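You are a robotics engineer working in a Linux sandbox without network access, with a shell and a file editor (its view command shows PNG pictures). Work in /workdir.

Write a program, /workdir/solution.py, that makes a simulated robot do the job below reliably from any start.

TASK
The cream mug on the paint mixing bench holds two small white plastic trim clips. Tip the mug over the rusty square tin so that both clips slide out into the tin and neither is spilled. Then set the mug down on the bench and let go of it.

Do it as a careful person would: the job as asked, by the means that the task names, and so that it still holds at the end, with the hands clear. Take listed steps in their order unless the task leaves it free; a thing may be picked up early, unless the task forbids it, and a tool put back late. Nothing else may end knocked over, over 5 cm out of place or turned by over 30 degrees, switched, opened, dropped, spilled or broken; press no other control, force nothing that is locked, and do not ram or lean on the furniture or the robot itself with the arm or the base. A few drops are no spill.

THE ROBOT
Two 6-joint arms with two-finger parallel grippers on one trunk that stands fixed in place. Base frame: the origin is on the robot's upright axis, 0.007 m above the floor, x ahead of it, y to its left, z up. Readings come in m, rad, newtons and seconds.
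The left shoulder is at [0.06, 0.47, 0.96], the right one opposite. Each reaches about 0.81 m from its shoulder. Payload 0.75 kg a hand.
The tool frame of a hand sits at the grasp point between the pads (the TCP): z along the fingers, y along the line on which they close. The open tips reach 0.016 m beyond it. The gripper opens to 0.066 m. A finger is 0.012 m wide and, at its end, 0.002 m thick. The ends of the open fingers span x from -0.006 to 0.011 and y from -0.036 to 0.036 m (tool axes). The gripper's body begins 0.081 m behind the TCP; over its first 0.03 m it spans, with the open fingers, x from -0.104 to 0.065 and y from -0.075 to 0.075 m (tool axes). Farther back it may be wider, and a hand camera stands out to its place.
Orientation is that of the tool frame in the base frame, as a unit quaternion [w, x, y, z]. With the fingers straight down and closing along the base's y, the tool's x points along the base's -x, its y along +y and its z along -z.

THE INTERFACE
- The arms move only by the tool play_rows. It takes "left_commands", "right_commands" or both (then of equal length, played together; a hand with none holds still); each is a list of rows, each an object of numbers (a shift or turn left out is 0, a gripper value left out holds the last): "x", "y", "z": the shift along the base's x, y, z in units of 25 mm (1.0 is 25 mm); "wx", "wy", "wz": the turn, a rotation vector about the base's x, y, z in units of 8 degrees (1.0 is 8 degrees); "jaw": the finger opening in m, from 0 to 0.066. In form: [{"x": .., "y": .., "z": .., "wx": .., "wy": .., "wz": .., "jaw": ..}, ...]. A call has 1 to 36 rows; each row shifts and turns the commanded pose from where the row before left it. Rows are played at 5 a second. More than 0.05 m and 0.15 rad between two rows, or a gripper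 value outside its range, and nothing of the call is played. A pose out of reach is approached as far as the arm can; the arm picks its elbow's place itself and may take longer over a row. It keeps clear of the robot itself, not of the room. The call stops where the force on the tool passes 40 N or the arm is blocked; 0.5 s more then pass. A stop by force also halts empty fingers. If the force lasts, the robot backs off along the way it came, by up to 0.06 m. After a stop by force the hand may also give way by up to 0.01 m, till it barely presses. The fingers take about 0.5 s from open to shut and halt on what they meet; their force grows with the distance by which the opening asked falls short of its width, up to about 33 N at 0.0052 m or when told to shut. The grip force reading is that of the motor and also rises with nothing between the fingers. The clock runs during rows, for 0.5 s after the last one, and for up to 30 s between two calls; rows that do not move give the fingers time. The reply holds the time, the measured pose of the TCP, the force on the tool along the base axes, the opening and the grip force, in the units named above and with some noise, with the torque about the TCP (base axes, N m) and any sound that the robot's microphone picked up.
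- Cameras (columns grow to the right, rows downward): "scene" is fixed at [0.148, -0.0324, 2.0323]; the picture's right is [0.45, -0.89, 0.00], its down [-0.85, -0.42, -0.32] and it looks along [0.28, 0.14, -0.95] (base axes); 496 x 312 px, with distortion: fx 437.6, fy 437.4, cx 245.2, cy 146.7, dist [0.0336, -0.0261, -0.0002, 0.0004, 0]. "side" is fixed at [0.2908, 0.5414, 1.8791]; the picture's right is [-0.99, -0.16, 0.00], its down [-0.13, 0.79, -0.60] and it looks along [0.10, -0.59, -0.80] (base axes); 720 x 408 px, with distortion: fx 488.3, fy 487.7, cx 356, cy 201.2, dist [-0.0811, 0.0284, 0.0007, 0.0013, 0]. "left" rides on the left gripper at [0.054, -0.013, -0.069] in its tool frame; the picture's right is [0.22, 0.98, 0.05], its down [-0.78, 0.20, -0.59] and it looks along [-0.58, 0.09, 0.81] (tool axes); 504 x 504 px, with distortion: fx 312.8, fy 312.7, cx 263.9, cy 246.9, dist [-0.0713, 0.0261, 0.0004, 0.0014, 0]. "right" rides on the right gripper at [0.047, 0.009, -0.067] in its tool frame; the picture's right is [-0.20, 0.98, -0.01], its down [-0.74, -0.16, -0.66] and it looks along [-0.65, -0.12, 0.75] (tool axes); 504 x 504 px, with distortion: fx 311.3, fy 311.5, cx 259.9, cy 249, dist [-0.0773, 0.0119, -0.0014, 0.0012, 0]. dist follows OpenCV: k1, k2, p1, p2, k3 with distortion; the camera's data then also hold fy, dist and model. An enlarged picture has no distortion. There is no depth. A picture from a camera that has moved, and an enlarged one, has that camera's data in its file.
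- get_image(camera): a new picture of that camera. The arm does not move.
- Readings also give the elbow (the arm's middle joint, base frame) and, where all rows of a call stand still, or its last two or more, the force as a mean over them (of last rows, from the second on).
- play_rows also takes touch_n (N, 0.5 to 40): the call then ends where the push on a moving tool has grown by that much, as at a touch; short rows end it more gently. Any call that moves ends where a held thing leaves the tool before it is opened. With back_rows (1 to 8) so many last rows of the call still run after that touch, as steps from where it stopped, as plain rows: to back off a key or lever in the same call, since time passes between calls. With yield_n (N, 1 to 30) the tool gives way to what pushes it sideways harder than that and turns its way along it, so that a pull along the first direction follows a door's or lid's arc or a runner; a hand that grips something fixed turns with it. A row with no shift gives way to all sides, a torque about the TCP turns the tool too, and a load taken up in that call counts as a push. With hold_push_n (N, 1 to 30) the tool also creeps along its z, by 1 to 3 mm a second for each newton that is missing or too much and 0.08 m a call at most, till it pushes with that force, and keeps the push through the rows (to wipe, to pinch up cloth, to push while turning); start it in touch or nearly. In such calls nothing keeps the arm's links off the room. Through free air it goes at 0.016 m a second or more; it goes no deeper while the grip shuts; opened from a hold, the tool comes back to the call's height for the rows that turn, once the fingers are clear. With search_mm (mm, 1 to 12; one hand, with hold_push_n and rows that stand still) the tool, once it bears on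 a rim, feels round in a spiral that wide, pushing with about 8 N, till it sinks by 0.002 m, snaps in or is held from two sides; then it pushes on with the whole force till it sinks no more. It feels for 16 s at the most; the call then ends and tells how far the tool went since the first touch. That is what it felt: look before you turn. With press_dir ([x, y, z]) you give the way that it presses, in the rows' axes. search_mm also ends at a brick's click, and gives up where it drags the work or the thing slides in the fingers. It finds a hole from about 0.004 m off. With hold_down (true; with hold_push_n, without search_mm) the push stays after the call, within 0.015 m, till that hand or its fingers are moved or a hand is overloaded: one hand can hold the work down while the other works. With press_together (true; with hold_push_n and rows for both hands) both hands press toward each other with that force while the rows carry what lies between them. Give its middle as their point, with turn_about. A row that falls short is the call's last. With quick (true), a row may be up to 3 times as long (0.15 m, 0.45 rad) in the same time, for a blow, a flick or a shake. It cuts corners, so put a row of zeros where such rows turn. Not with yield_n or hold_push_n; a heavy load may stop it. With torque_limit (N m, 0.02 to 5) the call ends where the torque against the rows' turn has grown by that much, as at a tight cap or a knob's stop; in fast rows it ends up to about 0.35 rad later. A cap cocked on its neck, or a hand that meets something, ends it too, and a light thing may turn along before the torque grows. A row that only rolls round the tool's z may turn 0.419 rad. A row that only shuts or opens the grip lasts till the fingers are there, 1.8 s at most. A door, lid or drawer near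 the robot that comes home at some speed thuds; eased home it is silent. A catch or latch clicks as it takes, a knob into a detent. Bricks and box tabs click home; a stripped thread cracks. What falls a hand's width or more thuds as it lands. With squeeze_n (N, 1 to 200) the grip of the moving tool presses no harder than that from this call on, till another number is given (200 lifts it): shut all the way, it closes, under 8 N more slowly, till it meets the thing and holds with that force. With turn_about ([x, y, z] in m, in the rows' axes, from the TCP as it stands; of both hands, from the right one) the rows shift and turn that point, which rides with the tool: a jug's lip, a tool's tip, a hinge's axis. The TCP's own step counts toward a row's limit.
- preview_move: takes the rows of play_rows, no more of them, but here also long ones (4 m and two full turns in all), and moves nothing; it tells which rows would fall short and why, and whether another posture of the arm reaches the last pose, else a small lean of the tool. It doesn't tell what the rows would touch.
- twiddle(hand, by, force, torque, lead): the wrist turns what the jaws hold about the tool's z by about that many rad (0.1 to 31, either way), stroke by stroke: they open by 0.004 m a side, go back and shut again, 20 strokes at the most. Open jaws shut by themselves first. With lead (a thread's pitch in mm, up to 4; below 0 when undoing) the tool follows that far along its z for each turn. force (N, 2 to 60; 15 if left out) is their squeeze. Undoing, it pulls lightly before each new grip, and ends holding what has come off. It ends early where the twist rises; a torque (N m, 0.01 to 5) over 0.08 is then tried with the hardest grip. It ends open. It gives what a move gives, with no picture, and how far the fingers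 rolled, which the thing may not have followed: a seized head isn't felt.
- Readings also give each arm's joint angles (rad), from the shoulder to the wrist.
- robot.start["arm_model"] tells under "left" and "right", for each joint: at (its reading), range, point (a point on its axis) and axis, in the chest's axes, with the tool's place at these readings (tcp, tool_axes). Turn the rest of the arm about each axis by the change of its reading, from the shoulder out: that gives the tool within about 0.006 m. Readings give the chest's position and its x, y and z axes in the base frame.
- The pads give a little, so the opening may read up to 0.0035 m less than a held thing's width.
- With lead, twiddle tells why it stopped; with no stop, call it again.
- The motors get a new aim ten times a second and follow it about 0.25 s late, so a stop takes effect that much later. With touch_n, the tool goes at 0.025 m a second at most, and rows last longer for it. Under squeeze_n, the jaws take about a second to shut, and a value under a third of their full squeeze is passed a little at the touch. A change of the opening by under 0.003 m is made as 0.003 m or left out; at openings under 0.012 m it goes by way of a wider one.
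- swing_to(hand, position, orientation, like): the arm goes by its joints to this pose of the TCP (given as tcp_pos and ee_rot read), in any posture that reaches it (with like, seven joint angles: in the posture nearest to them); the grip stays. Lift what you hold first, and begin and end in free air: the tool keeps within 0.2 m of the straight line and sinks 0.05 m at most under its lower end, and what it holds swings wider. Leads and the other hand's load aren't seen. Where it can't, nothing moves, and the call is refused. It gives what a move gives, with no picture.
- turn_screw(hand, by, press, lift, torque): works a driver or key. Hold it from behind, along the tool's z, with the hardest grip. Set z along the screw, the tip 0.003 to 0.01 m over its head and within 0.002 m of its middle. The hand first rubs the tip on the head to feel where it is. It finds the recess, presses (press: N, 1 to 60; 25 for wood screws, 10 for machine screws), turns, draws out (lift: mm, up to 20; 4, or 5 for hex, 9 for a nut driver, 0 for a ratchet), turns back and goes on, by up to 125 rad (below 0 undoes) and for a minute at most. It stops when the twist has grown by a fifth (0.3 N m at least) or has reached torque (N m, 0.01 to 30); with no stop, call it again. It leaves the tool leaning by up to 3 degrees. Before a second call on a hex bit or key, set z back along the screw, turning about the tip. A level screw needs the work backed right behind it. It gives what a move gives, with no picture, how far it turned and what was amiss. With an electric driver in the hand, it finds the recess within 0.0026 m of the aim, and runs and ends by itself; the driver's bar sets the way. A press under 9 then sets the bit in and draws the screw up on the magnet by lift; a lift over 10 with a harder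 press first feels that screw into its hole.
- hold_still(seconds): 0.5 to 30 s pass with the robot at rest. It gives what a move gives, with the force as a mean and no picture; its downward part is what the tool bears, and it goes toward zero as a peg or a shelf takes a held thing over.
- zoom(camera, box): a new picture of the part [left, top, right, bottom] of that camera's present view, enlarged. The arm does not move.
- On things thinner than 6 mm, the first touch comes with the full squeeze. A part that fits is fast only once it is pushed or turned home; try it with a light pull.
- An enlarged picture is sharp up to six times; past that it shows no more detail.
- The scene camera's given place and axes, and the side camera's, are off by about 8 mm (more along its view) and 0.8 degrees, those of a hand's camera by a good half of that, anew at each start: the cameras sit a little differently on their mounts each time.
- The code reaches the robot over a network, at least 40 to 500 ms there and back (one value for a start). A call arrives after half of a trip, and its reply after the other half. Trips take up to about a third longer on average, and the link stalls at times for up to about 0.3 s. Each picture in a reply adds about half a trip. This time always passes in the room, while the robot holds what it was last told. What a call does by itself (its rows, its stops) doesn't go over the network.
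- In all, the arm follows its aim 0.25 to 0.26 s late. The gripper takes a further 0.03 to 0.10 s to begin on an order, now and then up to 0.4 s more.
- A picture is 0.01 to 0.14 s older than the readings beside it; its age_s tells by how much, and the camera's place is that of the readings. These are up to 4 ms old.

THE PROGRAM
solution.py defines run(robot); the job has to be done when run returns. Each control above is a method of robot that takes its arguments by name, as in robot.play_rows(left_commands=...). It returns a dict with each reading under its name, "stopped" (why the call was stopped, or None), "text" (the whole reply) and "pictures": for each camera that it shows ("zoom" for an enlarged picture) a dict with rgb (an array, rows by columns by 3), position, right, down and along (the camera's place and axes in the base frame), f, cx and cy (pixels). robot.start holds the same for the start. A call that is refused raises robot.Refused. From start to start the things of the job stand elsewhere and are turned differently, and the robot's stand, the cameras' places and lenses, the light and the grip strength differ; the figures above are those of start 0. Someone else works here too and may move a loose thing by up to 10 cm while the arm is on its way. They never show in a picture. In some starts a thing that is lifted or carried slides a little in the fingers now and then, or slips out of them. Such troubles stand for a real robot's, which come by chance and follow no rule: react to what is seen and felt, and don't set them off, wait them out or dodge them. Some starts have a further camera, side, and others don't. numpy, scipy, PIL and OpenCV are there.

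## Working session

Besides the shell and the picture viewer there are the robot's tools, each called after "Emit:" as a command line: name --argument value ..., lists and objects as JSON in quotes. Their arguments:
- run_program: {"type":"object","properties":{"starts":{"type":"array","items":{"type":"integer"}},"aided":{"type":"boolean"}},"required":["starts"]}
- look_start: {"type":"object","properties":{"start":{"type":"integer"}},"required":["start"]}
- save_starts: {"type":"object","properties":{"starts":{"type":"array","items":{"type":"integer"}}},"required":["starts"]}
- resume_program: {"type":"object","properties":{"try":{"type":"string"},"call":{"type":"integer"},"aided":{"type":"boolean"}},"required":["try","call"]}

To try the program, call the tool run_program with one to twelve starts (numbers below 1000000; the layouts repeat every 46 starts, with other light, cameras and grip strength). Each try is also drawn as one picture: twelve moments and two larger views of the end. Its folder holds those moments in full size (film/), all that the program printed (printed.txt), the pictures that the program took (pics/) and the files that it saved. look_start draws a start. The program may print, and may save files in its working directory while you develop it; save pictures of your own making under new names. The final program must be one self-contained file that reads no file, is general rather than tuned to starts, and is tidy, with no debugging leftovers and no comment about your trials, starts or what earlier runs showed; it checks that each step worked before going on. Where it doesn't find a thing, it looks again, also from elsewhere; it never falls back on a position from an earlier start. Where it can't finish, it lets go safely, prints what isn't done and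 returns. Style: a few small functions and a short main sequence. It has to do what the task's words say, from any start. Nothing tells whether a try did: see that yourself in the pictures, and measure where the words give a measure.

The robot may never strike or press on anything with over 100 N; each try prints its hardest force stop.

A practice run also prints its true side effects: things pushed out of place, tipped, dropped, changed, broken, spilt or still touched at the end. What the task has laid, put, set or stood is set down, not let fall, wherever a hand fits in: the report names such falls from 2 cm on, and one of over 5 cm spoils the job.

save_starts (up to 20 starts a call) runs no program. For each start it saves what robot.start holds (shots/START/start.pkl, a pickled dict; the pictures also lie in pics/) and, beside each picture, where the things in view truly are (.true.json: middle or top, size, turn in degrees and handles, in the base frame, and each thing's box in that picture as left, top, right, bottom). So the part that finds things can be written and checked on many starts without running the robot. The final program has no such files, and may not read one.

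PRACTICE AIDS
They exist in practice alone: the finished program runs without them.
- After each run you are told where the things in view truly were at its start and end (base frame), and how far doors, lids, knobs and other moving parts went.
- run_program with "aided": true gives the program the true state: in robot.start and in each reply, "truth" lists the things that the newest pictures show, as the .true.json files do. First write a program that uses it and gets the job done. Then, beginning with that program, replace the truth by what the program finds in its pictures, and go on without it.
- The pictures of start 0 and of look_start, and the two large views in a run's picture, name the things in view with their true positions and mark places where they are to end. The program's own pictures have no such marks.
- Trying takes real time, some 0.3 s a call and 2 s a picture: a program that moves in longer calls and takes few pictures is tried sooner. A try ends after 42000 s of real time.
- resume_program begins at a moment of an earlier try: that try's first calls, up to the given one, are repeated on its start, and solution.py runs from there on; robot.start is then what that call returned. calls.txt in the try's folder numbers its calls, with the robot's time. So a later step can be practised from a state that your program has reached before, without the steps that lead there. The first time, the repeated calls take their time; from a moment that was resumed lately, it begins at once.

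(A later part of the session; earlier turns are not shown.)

View /workdir/view/a.png

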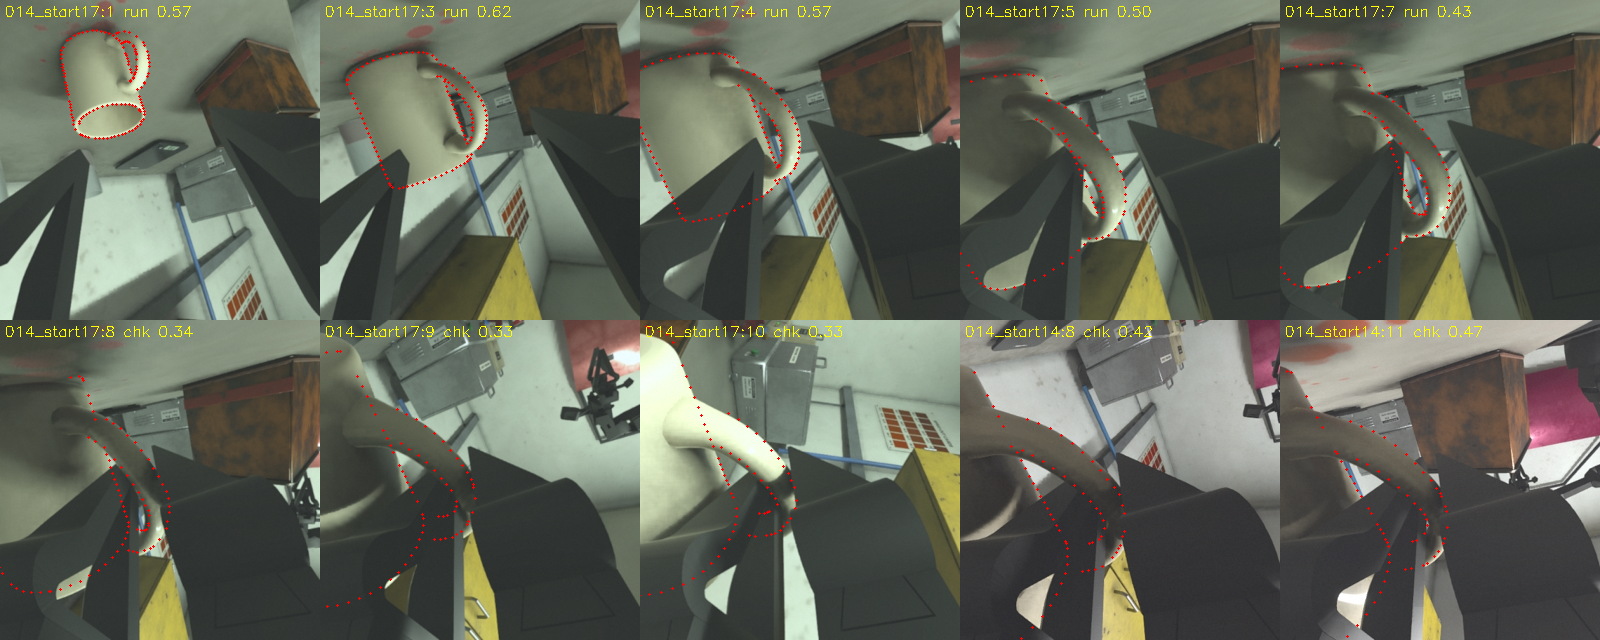

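```bash
cd /workdir && ls dev runs | head -100 && sed -n 1,400p dev/main.py
```

```text
dev:
c1.py
cam.py
dbg.py
exp1.py
exp2.py
exp3.py
exp4.py
exp5.py
exp6.py
f1.py
f2.py
fits.pkl
g.py
lib0.py
main.py
main_v1.py
main_v2.py
main_v3.py
main_v4_pinch.py
mont.py
ov.py
rect.py
show.py
summ.py
t1.py
t10.py
t11.py
t2.py
t3.py
t4.py
t5.py
t6.py
t7.py
t8.py
t9.py
tile.py
v1.py
vis.py

runs:
002_start13
003_start13
004_start1
004_start18
006_start0
006_start2
006_start3
006_start5
006_start6
006_start7
006_start8
006_start9
007_start1
007_start18
008_start0
009_start14
009_start17
009_start18
009_start58
009_start6
010_start14
010_start17
010_start18
010_start6
011_start14
011_start17
012_start14
012_start17
012_start18
013_start0
013_start1
013_start13
013_start14
013_start17
013_start6
014_start14
014_start17
014_start18
015_start10
015_start11
015_start15
015_start16
015_start19
015_start2
015_start3
015_start4
015_start5
015_start7
015_start8
015_start9
"""Tip the two trim clips out of the cream mug into the rusty tin, then set the mug down.

Poses are 4 x 4 matrices. The frame of the mug and that of the tin sit in the middle of the foot
with z up; the mug's handle is on its -x side. A hand's frame sits at the TCP with x along the
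fingers, y along their closing line and the hand camera on its -z side.
"""
from collections import namedtuple
from itertools import product

import cv2
import numpy as np
from numpy.linalg import inv, norm
from scipy.interpolate import CubicSpline
from scipy.spatial.transform import Rotation

UP = np.array([0.0, 0.0, 1.0])
MUG_RADIUS, MUG_HEIGHT = 0.039, 0.095
TIN_HALF, TIN_HEIGHT = 0.062, 0.125
SEARCH_LEVEL = 0.88     # level on which pictures are searched; the hand camera measures the bench
CARRY_HEIGHT = 0.18     # of the mug's foot over the bench
GRIP_PITCH = 30         # dip of the fingers as they take the handle
CARRY_PITCH = 10        # dip of the fingers while they carry the mug
LEAST_PITCH = 15        # dip of the fingers that keeps the hand off the bench
TIPPING = ((60, 10), (85, 10), (106, 10), (122, 7), (139, 0))  # tilt of the mug and dip of the fingers
EASY_STRETCH = 0.88     # share of an arm's length up to which it moves well
OPEN = 0.066
CLIPS = 2
ATTEMPTS = 9
BLURS = np.array([0.6, 1.5, 3, 6, 12])


class Trouble(Exception):
    """A step did not work."""


# ---------------------------------------------------------------- geometry

def frame(position=(0, 0, 0), yaw=0.0, pitch=0.0, roll=0.0):
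    """A pose whose x axis has the heading yaw and dips by pitch (degrees)."""
    pose = np.eye(4)
    pose[:3, :3] = Rotation.from_euler("ZYX", [yaw, pitch, roll], degrees=True).as_matrix()
    pose[:3, 3] = position
    return pose


def place(poses, points):
    return points @ np.swapaxes(poses[..., :3, :3], -1, -2) + poses[..., None, :3, 3]


def unit(vectors):
    return vectors / (norm(vectors, axis=-1, keepdims=True) + 1e-12)


def heading(vector):
    return np.degrees(np.arctan2(vector[1], vector[0]))


def gap(start, goal):
    """Shift (m) and turn (rotation vector, degrees) that lead from one pose to another."""
    turn = Rotation.from_matrix(goal[:3, :3] @ start[:3, :3].T).as_rotvec(degrees=True)
    return goal[:3, 3] - start[:3, 3], turn


def near(one, other, metres, degrees=360):
    shift, turn = gap(one, other)
    return norm(shift) < metres and norm(turn) < degrees


def raised(pose, height):
    return frame(height * UP) @ pose


def hinge(point, pitch):
    """A turn about the y axis through a point."""
    return frame(point, pitch=pitch) @ inv(frame(point))


def tilt(pose):
    return np.degrees(np.arccos(min(pose[2, 2], 1)))


def lean(held):
    """The dip of the fingers in the frame of the mug that they hold."""
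    return np.degrees(np.arctan2(-held[0, 2], held[2, 2]))


def along(poses, count=7):
    """Poses on the straight ways from each given pose to the next."""
    shares = np.linspace(0, 1, count)[:, None]
    parts = np.repeat(np.array(poses[:-1])[:, None], count, 1)
    for part, goal in zip(parts, poses[1:]):
        shift, turn = gap(part[0], goal)
        part[:, :3, :3] = Rotation.from_rotvec(shares * turn, degrees=True).as_matrix() @ part[:, :3, :3]
        part[:, :3, 3] += shares * shift
    return parts.reshape(-1, 4, 4)


# ---------------------------------------------------------------- shapes

def arc(centre, radius, first, last, count):
    return centre + radius * np.exp(1j * np.radians(np.linspace(first, last, count)))


def ring(radius, height, count=24):
    circle = arc(0, radius, 0, 360, count + 1)[1:]
    return np.c_[circle.real, circle.imag, np.full(count, height)]


def sweep(path, profile):
    """Grid of points and normals of a profile drawn along a level path (both complex)."""
    outward = -1j * np.gradient(path)
    flat = path[:, None] + (outward / abs(outward))[:, None] * profile.real
    points = np.dstack(np.broadcast_arrays(flat.real, flat.imag, profile.imag))
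    return np.dstack([points, unit(np.cross(*np.gradient(points, axis=(0, 1))))])


def outline(surfaces, inside, eye):
    """Evenly spread points, with tangents, of the outline that surfaces show to an eye."""
    found = []
    for grid in surfaces:
        for rows in grid, grid.swapaxes(0, 1):
            facing = ((rows[..., :3] - eye) * rows[..., 3:]).sum(-1)
            i, j = np.nonzero(facing[:-1] * facing[1:] < 0)
            share = facing[i, j] / (facing[i, j] - facing[i + 1, j])
            found.append(rows[i, j] + share[:, None] * (rows[i + 1, j] - rows[i, j]))
    points, normals = np.hsplit(np.vstack(found), 2)
    rays = unit(eye - points)
    keep = np.unique(rays * norm(eye - 0.05 * UP) // 0.004, axis=0, return_index=True)[1]
    keep = keep[~inside(points[keep] + np.arange(0, 0.12, 0.004)[:, None, None] * rays[keep]).any(0)]
    return points[keep], np.cross(normals, rays)[keep]


HANDLE = CubicSpline(range(9), [38.5 + 18j, 51 + 23j, 61 + 32j, 68.5 + 46j, 71.5 + 58.5j,
                                68.5 + 70j, 62 + 79j, 52 + 82j, 40 + 78j])(np.linspace(1, 7, 24)) / 1000
MUG_WALL = np.r_[arc(-3.3 + 5.2j, 2.2, -100, -10, 4), np.linspace(-1.1 + 12j, 90j, 20),
                 arc(-2.3 + 92.7j, 2.3, 0, 200, 6)] / 1000
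HANDLE_SECTION = arc(0, 0.0054, 1, 361, 13) - arc(0, 0.0014, -1, -361, 13)
MUG_SURFACES = [sweep(arc(0, MUG_RADIUS, 0, 360, 49), MUG_WALL),
                sweep(HANDLE, HANDLE_SECTION)[..., [0, 2, 1, 3, 5, 4]] * [-1, 1, 1, -1, 1, 1]]
TIN_PLAN = np.outer([1, 1j, -1, -1j], np.r_[np.linspace(60 - 54j, 60 + 54j, 20), arc(57 + 57j, 3, 0, 90, 3)])
TIN_SURFACES = [sweep(TIN_PLAN.ravel() / 1000, profile / 1000) for profile in
                (np.r_[arc(-1 + 2j, 2, -100, 0, 4), np.linspace(5j, 118j, 16)], arc(123j, 2, -60, 240, 8))]
HANDLE_BAR, FAR_EDGE = (-0.068, 0, 0.07), (MUG_RADIUS - 0.002, 0, 0)
MUG_HULL = np.r_[ring(MUG_RADIUS, MUG_HEIGHT), ring(MUG_RADIUS, 0), [HANDLE_BAR]]
HAND_HULL = np.array([(x, side * y, z) for side in (-1, 1) for x, y, z in (
    (0, 42, 0), (-40, 60, 0), (-81, 75, -20), (-81, 75, 20), (-125, 75, -20), (-81, 25, 104), (-70, 30, -65),
    (-180, 45, -30), (-240, 45, -30))]) / 1000


def in_mug(points):
    x, y, z = np.moveaxis(points, -1, 0)
    inside = (np.hypot(x, y) < MUG_RADIUS - 0.0025) & (abs(z - MUG_HEIGHT / 2) < MUG_HEIGHT / 2 - 0.004)
    near = (abs(y) < 0.004) & (x < -MUG_RADIUS)
    inside[near] = abs((1j * z - x)[near, None] - HANDLE).min(1) < 0.003
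    return inside


def in_tin(points):
    return (abs(points - TIN_HEIGHT / 2 * UP) < TIN_HALF - 0.004).all(-1)


def finger_corners(opening):
    """Corners of both fingers' outlines as the hand camera sees them, in the hand's frame."""
    one = np.array([[-35, 5, 20.7], [16.7, 0, 2.3], [16.7, 0, -7.6], [16.7, 2.2, -7.6], [-15, 15.7, -14]]) / 1000
    one[:, 1] += opening / 2
    return one[::-1] * [1, -1, 1], one


def finger_outline(opening):
    lines = [np.linspace(a, b, int(norm(b - a) / 0.0016))[1:-1] for corners in finger_corners(opening)
             for a, b in zip(corners, corners[1:]) if norm(b - a) > 0.008]
    return np.vstack(lines), unit(np.vstack([np.gradient(line, axis=0) for line in lines]))


# tone: a picture that is higher on the thing than round it; colour: one that is 1 on it and 0 elsewhere
Thing = namedtuple("Thing", "name radius height least_score outline tone colour")
MUG = Thing("mug", MUG_RADIUS, MUG_HEIGHT, 0.36, lambda eye: outline(MUG_SURFACES, in_mug, eye),
            lambda view: view.warm, lambda view: view.cream())
TIN = Thing("tin", TIN_HALF, TIN_HEIGHT, 0.25, lambda eye: outline(TIN_SURFACES, in_tin, eye),
            lambda view: -view.light / 3, lambda view: view.rust())


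# ---------------------------------------------------------------- pictures

def sample(image, pixels):
    pixels = np.atleast_2d(pixels).astype(np.complex64)
    return cv2.remap(image, pixels.real.copy(), pixels.imag.copy(), cv2.INTER_LINEAR)


def slope(image):
    return (cv2.Scharr(image, -1, 1, 0) + 1j * cv2.Scharr(image, -1, 0, 1)) / 32


def level_grid(near, far, right, left, step):
    return np.mgrid[near:far:step, right:left:step, 0:1].reshape(3, -1).T + SEARCH_LEVEL * UP


class View:
    """One picture with its camera. Places in it are complex: column + i row."""

    def __init__(self, picture):
        self.picture = picture
        self.pose = np.eye(4)
        self.pose[:3] = np.column_stack([picture[key] for key in ("right", "down", "along", "position")])
        rgb = np.asarray(picture["rgb"], np.float32)
        red, green, blue = np.moveaxis(np.log(cv2.GaussianBlur(rgb, (0, 0), 1.1) + 12), 2, 0)
        self.warm, self.red = red - blue, red - green
        self.light = np.log(cv2.GaussianBlur(rgb.mean(2), (0, 0), 0.8) + 25)
        self.free = np.ones_like(self.light)

    def pixels(self, points):
        lens = self.picture
        k1, k2, p1, p2, k3 = lens.get("dist", np.zeros(5))
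        local = (points - self.pose[:3, 3]) @ self.pose[:3, :3]
        flat = (local[..., 0] + 1j * local[..., 1]) / np.maximum(local[..., 2], 0.005)
        r2 = np.minimum(abs(flat) ** 2, 2)
        flat = flat * (1 + r2 * (k1 + r2 * (k2 + r2 * k3)) + 2 * (p2 * flat.real + p1 * flat.imag))
        flat = flat + r2 * complex(p2, p1)
        return lens["cx"] + lens["f"] * flat.real + 1j * (lens["cy"] + lens.get("fy", lens["f"]) * flat.imag)

    def region(self, corners):
        """Mask of the convex body that has these corners."""
        pixels = self.pixels(corners)
        polygon = cv2.convexHull(np.c_[pixels.real, pixels.imag].astype(np.int32))
        return cv2.fillPoly(np.zeros_like(self.light), [polygon], 1)

    def hide(self, corners):
        self.free *= 1 - cv2.dilate(self.region(corners), np.ones((9, 9)))

    def hide_fingers(self, hand, opening):
        for corners in finger_corners(opening):
            corners[[0, -1]] += 0.5 * (corners[[0, -1]] - corners[[1, -2]])
            self.hide(place(hand, corners))

    def eye_in(self, pose):
        return (inv(pose) @ self.pose)[:3, 3]

    def scale(self, point):
        """Pixels to the metre at a point."""
        return self.picture["f"] / norm(point - self.pose[:3, 3])

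    def against_bench(self):
        """Warmth, redness and lightness, each less that of the bench's grey."""
        grey = self.free * (abs(self.warm) < 0.4)
        bench = self.pixels(level_grid(0.35, 0.75, -0.35, 0.35, 0.02))
        values = sample(np.dstack([self.warm, self.red, self.light, grey]), bench)[0]
        values = values[values[:, 3] >= values[:, 3].max() - 0.01]
        warm, red, light, _ = np.median(values[values[:, 2] >= np.percentile(values[:, 2], 30)], 0)
        return self.warm - warm, self.red - red, self.light - light

    def cream(self):
        warm, red, _ = self.against_bench()
        return np.clip(warm / 0.06 - 0.3, 0, 1) * (warm < 0.35) * (red < np.minimum(0.02 + warm / 2, 0.13))

    def rust(self):
        warm, red, light = self.against_bench()
        brown = np.clip(warm / 0.2, 0, 1) * (red > 0.35 * warm) * (red < 0.1 + 0.7 * warm) * (light < 0)
        return 0.7 * brown + 0.3 * np.clip(-light / 0.4, 0, 1)

    def edges(self, tone):
        """Ever more blurred maps of the edges' directions and of the way in which the tone rises."""
        def crest(field, floor):
            return self.free * field / (cv2.dilate(abs(field), np.ones((3, 3))) + floor ** 2)

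        rise = slope(tone)
        lines = crest(slope(self.light) ** 2 + slope(2.5 * self.warm) ** 2, 0.02)
        steps = crest(rise * abs(rise), 0.012)
        maps = np.dstack([0.65 * lines.real, 0.65 * lines.imag, 0.35 * steps.real, 0.35 * steps.imag])
        return [cv2.GaussianBlur(maps, (0, 0), blur) * np.float32(np.hypot(1, blur)) for blur in BLURS]

    def agreement(self, edges, poses, points, tangents):
        """For each pose, how well each point of an outline lies on an edge."""
        pixels = self.pixels(place(poses, points))
        inward = 1j * (self.pixels(place(poses, points + 1e-4 * tangents)) - pixels)
        inward /= abs(inward) + 1e-12
        wanted = np.stack([(inward ** 2).real, (inward ** 2).imag, inward.real, inward.imag], -1)
        return (sample(edges, pixels) * wanted).sum(-1)


def search(view, edges, shape, guess, spread, pivot, seed, rounds):
    """One narrowing random search for the pose at which an outline follows the edges: (score, pose)."""
    def posed(steps):
        change = np.tile(np.eye(4), (len(steps), 1, 1))
        change[:, :3, :3] = Rotation.from_rotvec(steps[:, 3:] * spread[3:], degrees=True).as_matrix()
        change[:, :3, 3] = steps[:, :3] * spread[:3] / 1000 @ guess[:3, :3] + pivot - change[:, :3, :3] @ pivot
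        return guess @ change

    random = np.random.default_rng(seed)
    mean, scatter = np.zeros(6), np.eye(6)
    for count in [600] * 2 + [200] * rounds:
        steps = np.vstack([mean, random.multivariate_normal(mean, scatter, count)])
        poses = posed(steps)
        points, tangents = shape(view.eye_in(poses[0]))
        if len(points) < 10:
            return 0.0, guess
        stray = np.median(view.pixels(place(poses[:30], points)).std(0))
        scores = view.agreement(edges[abs(BLURS - stray / 4).argmin()], poses, points, tangents).mean(1)
        best = steps[np.argsort(0.003 * (steps ** 2).sum(1) - scores)[:20]]
        scatter = 0.35 * scatter + 0.65 * (best - mean).T @ (best - mean) / len(best)
        mean = best.mean(0)
    pose = posed(mean[None])[0]
    in_sight = max(sample(view.free, view.pixels(place(pose, points))).sum(), len(points) / 3)
    return view.agreement(edges[0], pose, points, tangents).sum() / in_sight, pose


def fit(view, thing, guesses, spread, pivot=(0, 0, 0.06), rounds=18):
    """Best (score, pose) of a thing near the guesses. spread: mm along the base's axes, degrees about its own."""
    edges = view.edges(thing.tone(view))
    return max((search(view, edges, thing.outline, guess, np.array(spread), pivot, seed, rounds)
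                for seed, guess in enumerate(guesses)), key=lambda found: found[0])


def turn_to_handle(view, mug):
    """Turn the mug about its axis till the handle follows edges that the body leaves over: (score, pose)."""
    body = view.pixels(place(mug, outline(MUG_SURFACES[:1], in_mug, view.eye_in(mug))[0]))
    edges = view.edges(MUG.tone(view))[1]

    def score(pose):
        points, tangents = outline(MUG_SURFACES[1:], in_mug, view.eye_in(pose))
        if len(points) == 0:
            return 0.0
        apart = abs(view.pixels(place(pose, points))[:, None] - body).min(1) > 0.003 * view.scale(mug[:3, 3])
        return np.where(apart, view.agreement(edges, pose, points, tangents), 0.15).sum() / max(len(points), 25)

    best = max((mug @ frame(yaw=yaw) for yaw in range(360)), key=score)
    return score(best), best


def locate(view, thing, guess, spread):
    """The pose of a standing thing near a guess, however it is turned, or None if it is not there."""
    score, pose = fit(view, thing, [guess @ frame(yaw=yaw) for yaw in (0, 0, -30, 30)], spread)
    if thing is MUG:
        score, pose = turn_to_handle(view, pose)
        if score > 0.22:
            score, pose = fit(view, thing, [pose], np.minimum(spread, 2))
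    return pose if score > thing.least_score else None


def brightest_speck(view, mug):
    """By how much the lightest spot of a clip's size on the mug's floor stands out."""
    return 0


def likely_places(view, thing):
    """Places on the bench at which a picture shows a patch of the thing's colour and size."""
    spots, colour = level_grid(0.2, 0.86, -0.5, 0.6, 0.01), np.float32(thing.colour(view) * view.free)

    def share(width, height):
        around = ring(width * thing.radius, height * thing.height, 12)
        return sample(colour, view.pixels(spots[:, None] + around)).mean(1)

    merit = (share(0.8, 1) + share(0.4, 0.7) + share(0.8, 0.3)) / 3 - 0.7 * share(2, 0.5)
    for _ in range(2):
        best = merit.argmax()
        if merit[best] > 0.3:
            yield spots[best]
        merit[norm(spots - spots[best], axis=1) < 2 * thing.radius] = 0


# ---------------------------------------------------------------- the robot

class Arm:
    """One arm with its gripper and hand camera."""

    def __init__(self, robot, side):
        self.robot, self.side, self.reply = robot, side, robot.start
        self.home = self.pose
        self.mount = inv(self.pose) @ View(robot.start["pictures"][side]).pose
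        self.held = None        # pose of the mug in the hand's frame
        self.thuds = 0
        model = robot.start["arm_model"][side]
        joints = np.array([model["point"][1], model["point"][3], model["point"][5], model["tcp"]])
        self.shoulder = joints[0] + robot.start["chest position"]
        self.lengths = norm(np.diff(joints, axis=0), axis=1)

    @property
    def pose(self):
        tool = frame(self.reply[self.side + "_tcp_pos"])
        tool[:3, :3] = Rotation.from_quat(np.roll(self.reply[self.side + "_ee_rot"], -1)).as_matrix()
        return tool @ frame(pitch=-90)

    @property
    def opening(self):
        return self.reply[self.side + "_gripper_width"]

    def wrist(self, poses):
        """The way from the shoulder to the wrist."""
        return poses[..., :3, 3] - self.lengths[2] * poses[..., :3, 0] - self.shoulder

    def drawn_in(self, pose):
        """The pose, shifted level toward the shoulder as far as it takes to reach it with ease."""
        x, y, z = self.wrist(pose)
        easy = np.sqrt((EASY_STRETCH * self.lengths[:2].sum()) ** 2 - z ** 2)
        return frame(np.array([x, y, 0]) * min(easy / np.hypot(x, y) - 1, 0)) @ pose

    def stretch(self, poses):
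        """Share of the arm's length that a way through these poses needs; infinite if the wrist cannot follow."""
        upper, fore, _ = self.lengths
        poses = along(poses)
        x, y, z = self.wrist(poses).T
```

```bash
cd /workdir && sed -n 400,800p dev/main.py
```

```text
        x, y, z = self.wrist(poses).T
        span = norm([x, y, z], axis=0)
        bend = np.arccos(np.clip((span ** 2 + fore ** 2 - upper ** 2) / (2 * span * fore), -1, 1))
        forearm = Rotation.from_euler("ZY", np.c_[np.arctan2(y, x), bend - np.arcsin(z / span)])
        twist, tilt, roll = (forearm.inv() * Rotation.from_matrix(poses[:, :3, :3])).as_euler("XYX", True).T
        winding = abs(np.unwrap([twist, roll], period=360)).max()
        if winding > 163 or tilt.min() < 12 or tilt.max() > 120 or span.min() < 0.18:
            return np.inf
        return span.max() / (upper + fore)

    def play(self, rows):
        """Play rows and tell whether they ran to their end."""
        for first in range(0, len(rows), 36):
            self.reply = self.robot.play_rows(**{self.side + "_commands": rows[first:first + 36]})
            self.thuds += self.reply["text"].count("thud")
            if self.held is not None and (self.opening < 0.004 or "left the tool" in str(self.reply["stopped"])):
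                self.held = None
                raise Trouble("the mug slipped out of the fingers")
            if self.reply["stopped"]:
                return False
        return True

    def shift(self, shift, turn=np.zeros(3), pace=1.0):
        count = int(max(norm(shift) / 0.025, norm(turn) / 7) / pace) + 1
        values = np.r_[shift / 0.025, turn / 8] / count
        return self.play([dict(zip(("x", "y", "z", "wx", "wy", "wz"), values.tolist()))] * count)

    def move(self, goal, within=0.01, pace=1.0):
        """Go to a pose, making up for what the soft joints fall short."""
        stops, extra = int(not self.shift(*gap(self.pose, goal), pace)), np.zeros(3)
        for _ in range(10):
            shift, turn = gap(self.pose, goal)
            turn *= norm(turn) > 4
            if norm(shift) < within and not turn.any() or stops > 3 or norm(extra) > 0.06:
                break
            if self.shift(shift, turn, pace / 2):
                extra += shift * (norm(shift) < 0.06)
            else:
                stops, extra = stops + 1, np.zeros(3)
        if not near(self.pose, goal, 2 * within + 0.004, 10):
            raise Trouble(f"the {self.side} hand did not get to its goal")

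    def jaw(self, opening):
        steps = np.linspace(self.opening, opening, 6)[1:].clip(0, OPEN)
        self.play([{"jaw": step} for step in steps.tolist()] + [{}] * 3)

    def view(self, picture=None):
        """A picture of the hand camera, new unless given, with the fingers masked."""
        view = View(picture or self.robot.get_image(camera=self.side)["pictures"][self.side])
        view.pose = self.pose @ self.mount
        view.hide_fingers(self.pose, self.opening)
        return view

    def find_own_fingers(self):
        """Correct the camera's place on the hand by where it sees the open fingers."""
        view, lines = self.view(), finger_outline(self.opening)
        view.free[:] = 1
        fingers = TIN._replace(name="fingers", outline=lambda eye: lines)
        score, hand = fit(view, fingers, [self.pose] * 3, (5, 5, 5, 0, 0, 0))
        if score > 0.45:
            self.mount = inv(hand) @ view.pose

    def see_grip(self):
        """See how the mug sits in the fingers. One that has swung all the way down covers the camera."""
        swings = [self.pose @ self.held @ hinge(HANDLE_BAR, lean(self.held) - dip)
                  for dip in (lean(self.held), 30, 10, -10, -30, -55)]
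        score, mug = fit(self.view(), MUG, swings, (4, 4, 4, 3, 8, 8), HANDLE_BAR)
        self.held = inv(self.pose) @ (mug if score > MUG.least_score else swings[-1])

    def check_grip(self, least_lean):
        self.see_grip()
        if lean(self.held) < least_lean:
            raise Trouble("the mug has turned in the fingers")

    def sink(self, height):
        """Go down in small steps till the bench takes the load, near this height."""
        for _ in range(int((self.pose[2, 3] - height + 0.04) / 0.004)):
            before = self.pose[2, 3]
            self.shift(-0.004 * UP)
            rest = self.pose[2, 3] - height
            if rest < -0.008 or rest < 0.012 and before - self.pose[2, 3] < 0.0012:
                return

    def retire(self):
        """Let go, draw the fingers back and go home over the top of everything."""
        self.held = None
        self.jaw(OPEN)
        self.shift(0.01 * UP - 0.07 * self.pose[:3, 0], pace=0.6)
        x, y, z = self.pose[:3, 3]
        above = frame((x, y, max(z, SEARCH_LEVEL + 0.21)), heading(self.pose[:3, 0]), GRIP_PITCH + 30)
        self.move(self.drawn_in(above), 0.02)
        self.move(self.home, 0.03)


class Eyes:
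    """Finds things with the fixed cameras and, where they fail, with the camera of an idle hand."""

    def __init__(self, robot, arms):
        self.robot, self.arms = robot, arms
        self.fixed = [name for name in ("scene", "side") if name in robot.start["pictures"]]

    def cameras(self, spot, busy=None):
        """The cameras that may show a spot; an idle hand turns toward it when its turn comes."""
        yield from self.fixed
        for side, arm in self.arms.items():
            if arm is not busy:
                way = spot - arm.home[:3, 3]
                dip = np.degrees(np.arcsin(-unit(way)[2]))
                arm.move(frame(arm.home[:3, 3], heading(way), min(dip + 20, 90)), 0.03)
                yield side

    def view(self, camera):
        if camera in self.arms:
            return self.arms[camera].view()
        return View(self.robot.get_image(camera=camera)["pictures"][camera])

    def close_up(self, camera, whole, centre, radius):
        """An enlarged view of a ball round centre, or None if that is out of the picture."""
        middle, (rows, columns) = whole.pixels(centre), whole.light.shape
        if not (0 < middle.real < columns and 0 < middle.imag < rows):
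            return None
        half = max(whole.scale(centre) * radius, rows / 12)
        box = np.clip(np.tile([middle.real, middle.imag], 2) + half * np.array([-1, -1, 1, 1]), 0, [columns, rows] * 2)
        picture = self.robot.zoom(camera=camera, box=box.astype(int).tolist())["pictures"]["zoom"]
        return self.arms[camera].view(picture) if camera in self.arms else View(picture)

    def recognise(self, camera, whole, thing):
        """The pose of a thing standing on the bench as one camera sees it, or None."""
        slack = (10, 3, 3) if camera in self.arms else (4, 0, 0)
        for spot in likely_places(whole, thing):
            _, rough = fit(whole, thing, [frame(spot, yaw) for yaw in (0, 120, 240)], (18, 18, *slack, 20), rounds=8)
            view = self.close_up(camera, whole, rough[:3, 3] + thing.height / 2 * UP, thing.radius + 0.08)
            pose = view and locate(view, thing, rough, (5, 5, *slack, 10))
            if pose is not None:
                return pose
        return None

    def find(self, things, busy=None):
        """Poses of things on the bench, all from the same camera if one shows them all."""
        known = [None] * len(things)
        for camera in self.cameras(np.array([0.5, 0, SEARCH_LEVEL]), busy):
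            whole = self.view(camera)
            seen = [self.recognise(camera, whole, thing) for thing in things]
            if all(pose is not None for pose in seen):
                return seen
            known = [new if old is None else old for old, new in zip(known, seen)]
        for thing, pose in zip(things, known):
            if pose is None:
                raise Trouble(f"no camera shows the {thing.name} standing on the bench")
        return known

    def tin_under_mug(self, arm, tin):
        """The tin's pose as the arm reckons it, from a picture of both the tin and the held mug, or None."""
        mug = arm.pose @ arm.held
        for camera in self.cameras(mug[:3, 3], arm):
            view = self.close_up(camera, self.view(camera), raised(tin, TIN_HEIGHT)[:3, 3], 0.19)
            if view:
                score, seen = fit(view, MUG, [mug] * 4, (14, 14, 3, 3, 3, 3))
                view.hide(place(seen, MUG_HULL))
                view.hide(place(seen @ inv(arm.held), HAND_HULL))
                under = locate(view, TIN, tin, (20, 20, 3, 0, 0, 10))
                if score > MUG.least_score and under is not None:
                    under[:3, 3] += (place(mug, MUG_HULL) - place(seen, MUG_HULL)).mean(0)
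                    return raised(under, tin[2, 3] - under[2, 3])
        return None

    def clip_in_mug(self, arm):
        """Turn the held mug's mouth to a fixed camera and tell whether a clip lies in it; None if unseen."""
        start = arm.pose
        for camera in self.fixed:
            whole, mug = View(self.robot.start["pictures"][camera]), start @ arm.held
            x, y, z = unit(whole.eye_in(mug))
            facing = mug @ frame(pitch=np.degrees(np.arctan2(x, z)), roll=-np.degrees(np.arcsin(y))) @ inv(arm.held)
            facing[:3, 3] = start[:3, 3]
            if facing[2, 0] > 0.3 or arm.stretch([start, facing]) > 0.95:
                continue
            arm.move(facing, 0.02)
            mug = arm.pose @ arm.held
            view = self.close_up(camera, whole, place(mug, 0.05 * UP)[0], 0.1)
            score, mug = fit(view, MUG, [mug] * 4, (14, 14, 5, 3, 3, 3)) if view else (0, None)
            if score > MUG.least_score:
                return brightest_speck(view, mug) > 9
        return None


# ---------------------------------------------------------------- planning

def approach(arm, mug, skew):
    """Hand poses that lead from above to the grip, with the fingertips well inside the handle's loop."""
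    bar = mug @ frame(HANDLE_BAR, skew)
    above, *nearer = [bar @ frame((x, 0, z), pitch=GRIP_PITCH + more) for x, z, more in
                      ((-0.08, 0.12, 25), (-0.052, 0.012, 0), (-0.016, 0.003, 0), (0.017, -0.005, 0))]
    return [arm.drawn_in(above)] + nearer


def carrying(arm, grip):
    """The hand's pose when it has raised the mug from the bench to its carrying height."""
    return arm.drawn_in(frame(grip[:3, 3] + CARRY_HEIGHT * UP, heading(grip[:3, 0]), CARRY_PITCH))


def tipping(held, tin, yaw, sign):
    """Hand poses that roll the mug over about its lip, which stays above the middle of the tin."""
    (tilts, dips), slant = np.radians(TIPPING).T, np.radians(lean(held))
    rolls = np.arccos(np.clip((np.cos(tilts) - np.sin(dips) * np.sin(slant)) / np.cos(dips) / np.cos(slant), -0.87, 1))
    hands = [frame(yaw=yaw, pitch=dip, roll=sign * roll) for dip, roll in np.degrees([dips, rolls]).T]
    pouring, rim = hands[2] @ held, ring(MUG_RADIUS, MUG_HEIGHT)
    lip = rim[place(pouring, rim)[:, 2].argmin()]
    aim = tin[:3, 3] - 0.018 * unit(pouring[:3, 2] * [1, 1, 0])
    for hand in hands:
        lowest = min(place(hand @ held, MUG_HULL)[:, 2].min() - 0.045, place(hand, HAND_HULL)[:, 2].min())
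        hand[:3, 3] = *(aim - place(hand @ held, lip)[0])[:2], tin[2, 3] + TIN_HEIGHT - lowest
    return hands


def landing(arm, spot, skew):
    """Hand poses from the mug's first touch to its rest. One that has swung down rolls upright over its far edge."""
    swing = max(LEAST_PITCH - lean(arm.held), 0)
    spot = spot @ frame(yaw=skew - heading(arm.held[0]))
    poses = [spot @ hinge(FAR_EDGE, 0.65 * swing * (1 - share)) @ hinge(HANDLE_BAR, swing * share) @ inv(arm.held)
             for share in np.linspace(0, 1, 1 + int(np.ceil(swing / 15)))]
    return arm.drawn_in(poses[0]) @ inv(poses[0]) @ poses


def way_to_pour(arm, start, held, tin):
    """The heading and sense of the roll that suit an arm best: (stretch, yaw, sign)."""
    bearing = heading(tin[:3, 3] - arm.shoulder)
    ways = [(bearing + sign * offset, sign) for offset in (30, 23, 40, 55, 17) for sign in (-1, 1)]
    rated = [(max(arm.stretch([start] + tipping(held, tin, *way)), EASY_STRETCH), *way) for way in ways]
    return min(rated, key=lambda way: way[0])


def strain(arm, mug, skew, tin, spot=None):
    """How near its limits an arm gets as it takes the mug and pours, or only shifts the mug to a spot."""
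    poses = approach(arm, mug, skew)
    held = inv(poses[-1]) @ mug
    poses += [carrying(arm, poses[-1])] if spot is None else approach(arm, spot, skew)[::-1]
    hull = place(inv(tin) @ along(poses), HAND_HULL)
    room = np.maximum(abs(hull[..., :2]).max(-1) - TIN_HALF, hull[..., 2] - TIN_HEIGHT).min()
    stretch = max(arm.stretch([arm.home] + poses), EASY_STRETCH)
    if spot is None and stretch < 1:
        stretch = max(stretch, way_to_pour(arm, poses[-1], held, tin)[0])
    return stretch + (skew / 80) ** 2 + 100 * max(0.025 - room, 0) ** 2


def best_grip(arms, mug, tin, spot=None, skews=range(-15, 16, 5)):
    """The arm and the fingers' skew against the handle that need the least strain: (strain, arm, skew)."""
    return min(((strain(arm, mug, skew, tin, spot), arm, skew) for arm in arms.values() for skew in skews),
               key=lambda grip: grip[0])


def plan(arms, mug, tin):
    """(arm, skew, spot). Where no arm reaches both things well, the mug is first shifted to a spot between them."""
    ways = [(*best_grip(arms, mug, tin), None)]
    if ways[0][0] > EASY_STRETCH + 0.04:
        between = tin[:3, 3] - mug[:3, 3]
        for far, back, yaw in product(np.arange(0, norm(between) - 0.11, 0.03), (0, 0.03, 0.06), (-20, -10, 0, 15)):
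            spot = frame(mug[:3, 3] + far * unit(between) - [back, 0, 0], yaw)
            if abs(inv(tin) @ spot)[:2, 3].max() > TIN_HALF + MUG_RADIUS + 0.025:
                first, arm, skew = best_grip(arms, mug, tin, spot)
                second = best_grip(arms, spot, tin, skews=[0])[0]
                ways.append((first + second - EASY_STRETCH + 0.04 + 0.05 * far + 0.2 * back, arm, skew, spot))
    least, *way = min(ways, key=lambda way: way[0])
    if least > 1.1:
        raise Trouble("the mug or the tin is out of reach")
    return way


# ---------------------------------------------------------------- the job

class Job:
    """The steps of the job, with what is known of the things so far."""

    def __init__(self, robot):
        self.arms = {side: Arm(robot, side) for side in ("right", "left")}
        self.eyes = Eyes(robot, self.arms)
        self.mug = self.tin = self.spot = self.arm = self.skew = None
        self.emptied = False

    def look(self):
        self.mug, self.tin = self.eyes.find([MUG, TIN])

    def take(self):
        """Close in on the handle, looking again after each step, and grip it."""
        arm, mug = self.arm, self.mug
        arm.move(arm.home, 0.03)
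        for step, (within, slack) in enumerate(((0.01, 20), (0.005, 12), (0.003, 7), (0.002, 5))):
            for look in range(3):
                arm.move(approach(arm, mug, self.skew)[step], within, 0.6 if step else 1)
                if step < 2 and look == 0:
                    arm.find_own_fingers()
                before, mug = mug, locate(arm.view(), MUG, mug, (slack, slack, 0.7 * slack, 2.5, 2.5, 5))
                if mug is None or not near(before, mug, 0.003 * slack, 15):
                    raise Trouble("the mug is not where it was")
                if near(arm.pose, approach(arm, mug, self.skew)[step], 0.003 if step == 3 else 6 * within, 8):
                    break
        self.tin, self.spot = frame(gap(self.mug, mug)[0]) @ [self.tin, self.spot]
        arm.held = inv(arm.pose) @ mug
        arm.jaw(0)
        arm.check_grip(GRIP_PITCH - 15)
        arm.move(raised(arm.pose, 0.028), pace=0.5)
        arm.check_grip(GRIP_PITCH - 15)

    def aim(self):
        """Bring the mug over the tin, still short of spilling. Returns the poses that tip it."""
        arm, start = self.arm, self.arm.pose
        for _ in range(3):
            stretch, *way = way_to_pour(arm, start, arm.held, self.tin)
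            if stretch > 0.97:
                raise Trouble("the tin is out of this arm's reach")
            for _ in range(3):
                arm.move(tipping(arm.held, self.tin, *way)[0])
                arm.check_grip(-20)
                expected, seen = self.tin, self.eyes.tin_under_mug(arm, self.tin)
                if seen is None or not near(expected, seen, 0.05):
                    break
                self.tin = seen
                if near(expected, seen, 0.02):
                    return tipping(arm.held, seen, *way)[1:]
            arm.move(start)
            seen, = self.eyes.find([TIN], arm)
            self.tin = raised(seen, self.tin[2, 3] - seen[2, 3])
        raise Trouble("no camera shows the tin under the mug")

    def pour(self):
        """Tip the mug slowly over the tin, again if need be, till it is empty."""
        arm, top = self.arm, carrying(self.arm, self.arm.pose)
        arm.move(top, pace=0.6)
        arm.check_grip(0)
        arm.thuds = 0
        for _ in range(3):
            poses = self.aim()
            for pose in poses:
                arm.move(pose, 0.008, 0.7)
            arm.play([{}] * 6)
            arm.move(raised(poses[0], 0.02), 0.02)
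            arm.move(top, 0.02)
            arm.see_grip()
            clip_left = self.eyes.clip_in_mug(arm)
            self.emptied = arm.thuds >= CLIPS if clip_left is None else not clip_left
            if self.emptied:
                return
        raise Trouble("a clip stays in the mug")

    def set_down(self):
        """Lower the mug till it stands upright on its spot, or beside that if the tin has come too close."""
        arm, away = self.arm, gap(self.tin, self.spot)[0] * [1, 1, 0]
        spot = frame(unit(away) * max(0.13 - norm(away), 0)) @ self.spot
        if arm.pose[2, 3] > spot[2, 3] + CARRY_HEIGHT:
            arm.move(carrying(arm, landing(arm, spot, self.skew)[0]), 0.02)
        for _ in range(3):
            poses = landing(arm, spot, self.skew)
            arm.move(raised(poses[0], 0.025), 0.006, 0.7)
            arm.sink(poses[0][2, 3])
            for before, after in zip(poses, poses[1:]):
                arm.shift(*gap(before, after), pace=0.4)
            arm.see_grip()
            mug = inv(spot) @ arm.pose @ arm.held
            if tilt(mug) < 15 and place(mug, MUG_HULL)[:, 2].min() < 0.013:
                return
        raise Trouble("the mug does not stand upright")

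    def handle_mug(self):
        """Take the mug, pour or only shift it, and whatever happens set it down and let go."""
        self.arm, self.skew, stopover = plan(self.arms, self.mug, self.tin)
        self.spot = self.mug if stopover is None else stopover
        try:
            self.take()
            if stopover is None:
                self.pour()
        finally:
            try:
                if self.arm.held is not None:
                    self.set_down()
            finally:
                self.arm.retire()


def run(robot):
    job = Job(robot)
    for _ in range(ATTEMPTS):
        try:
            job.look()
            if job.emptied:
                print("The mug has been emptied over the tin and stands on the bench.")
                return
            job.handle_mug()
        except (Trouble, robot.Refused) as trouble:
            print("Trouble:", trouble)
            if "no camera shows the mug" in str(trouble):
                break
    print("Not done:", "the mug is not seen standing on the bench." if job.emptied else "the clips are not in the tin.")
```

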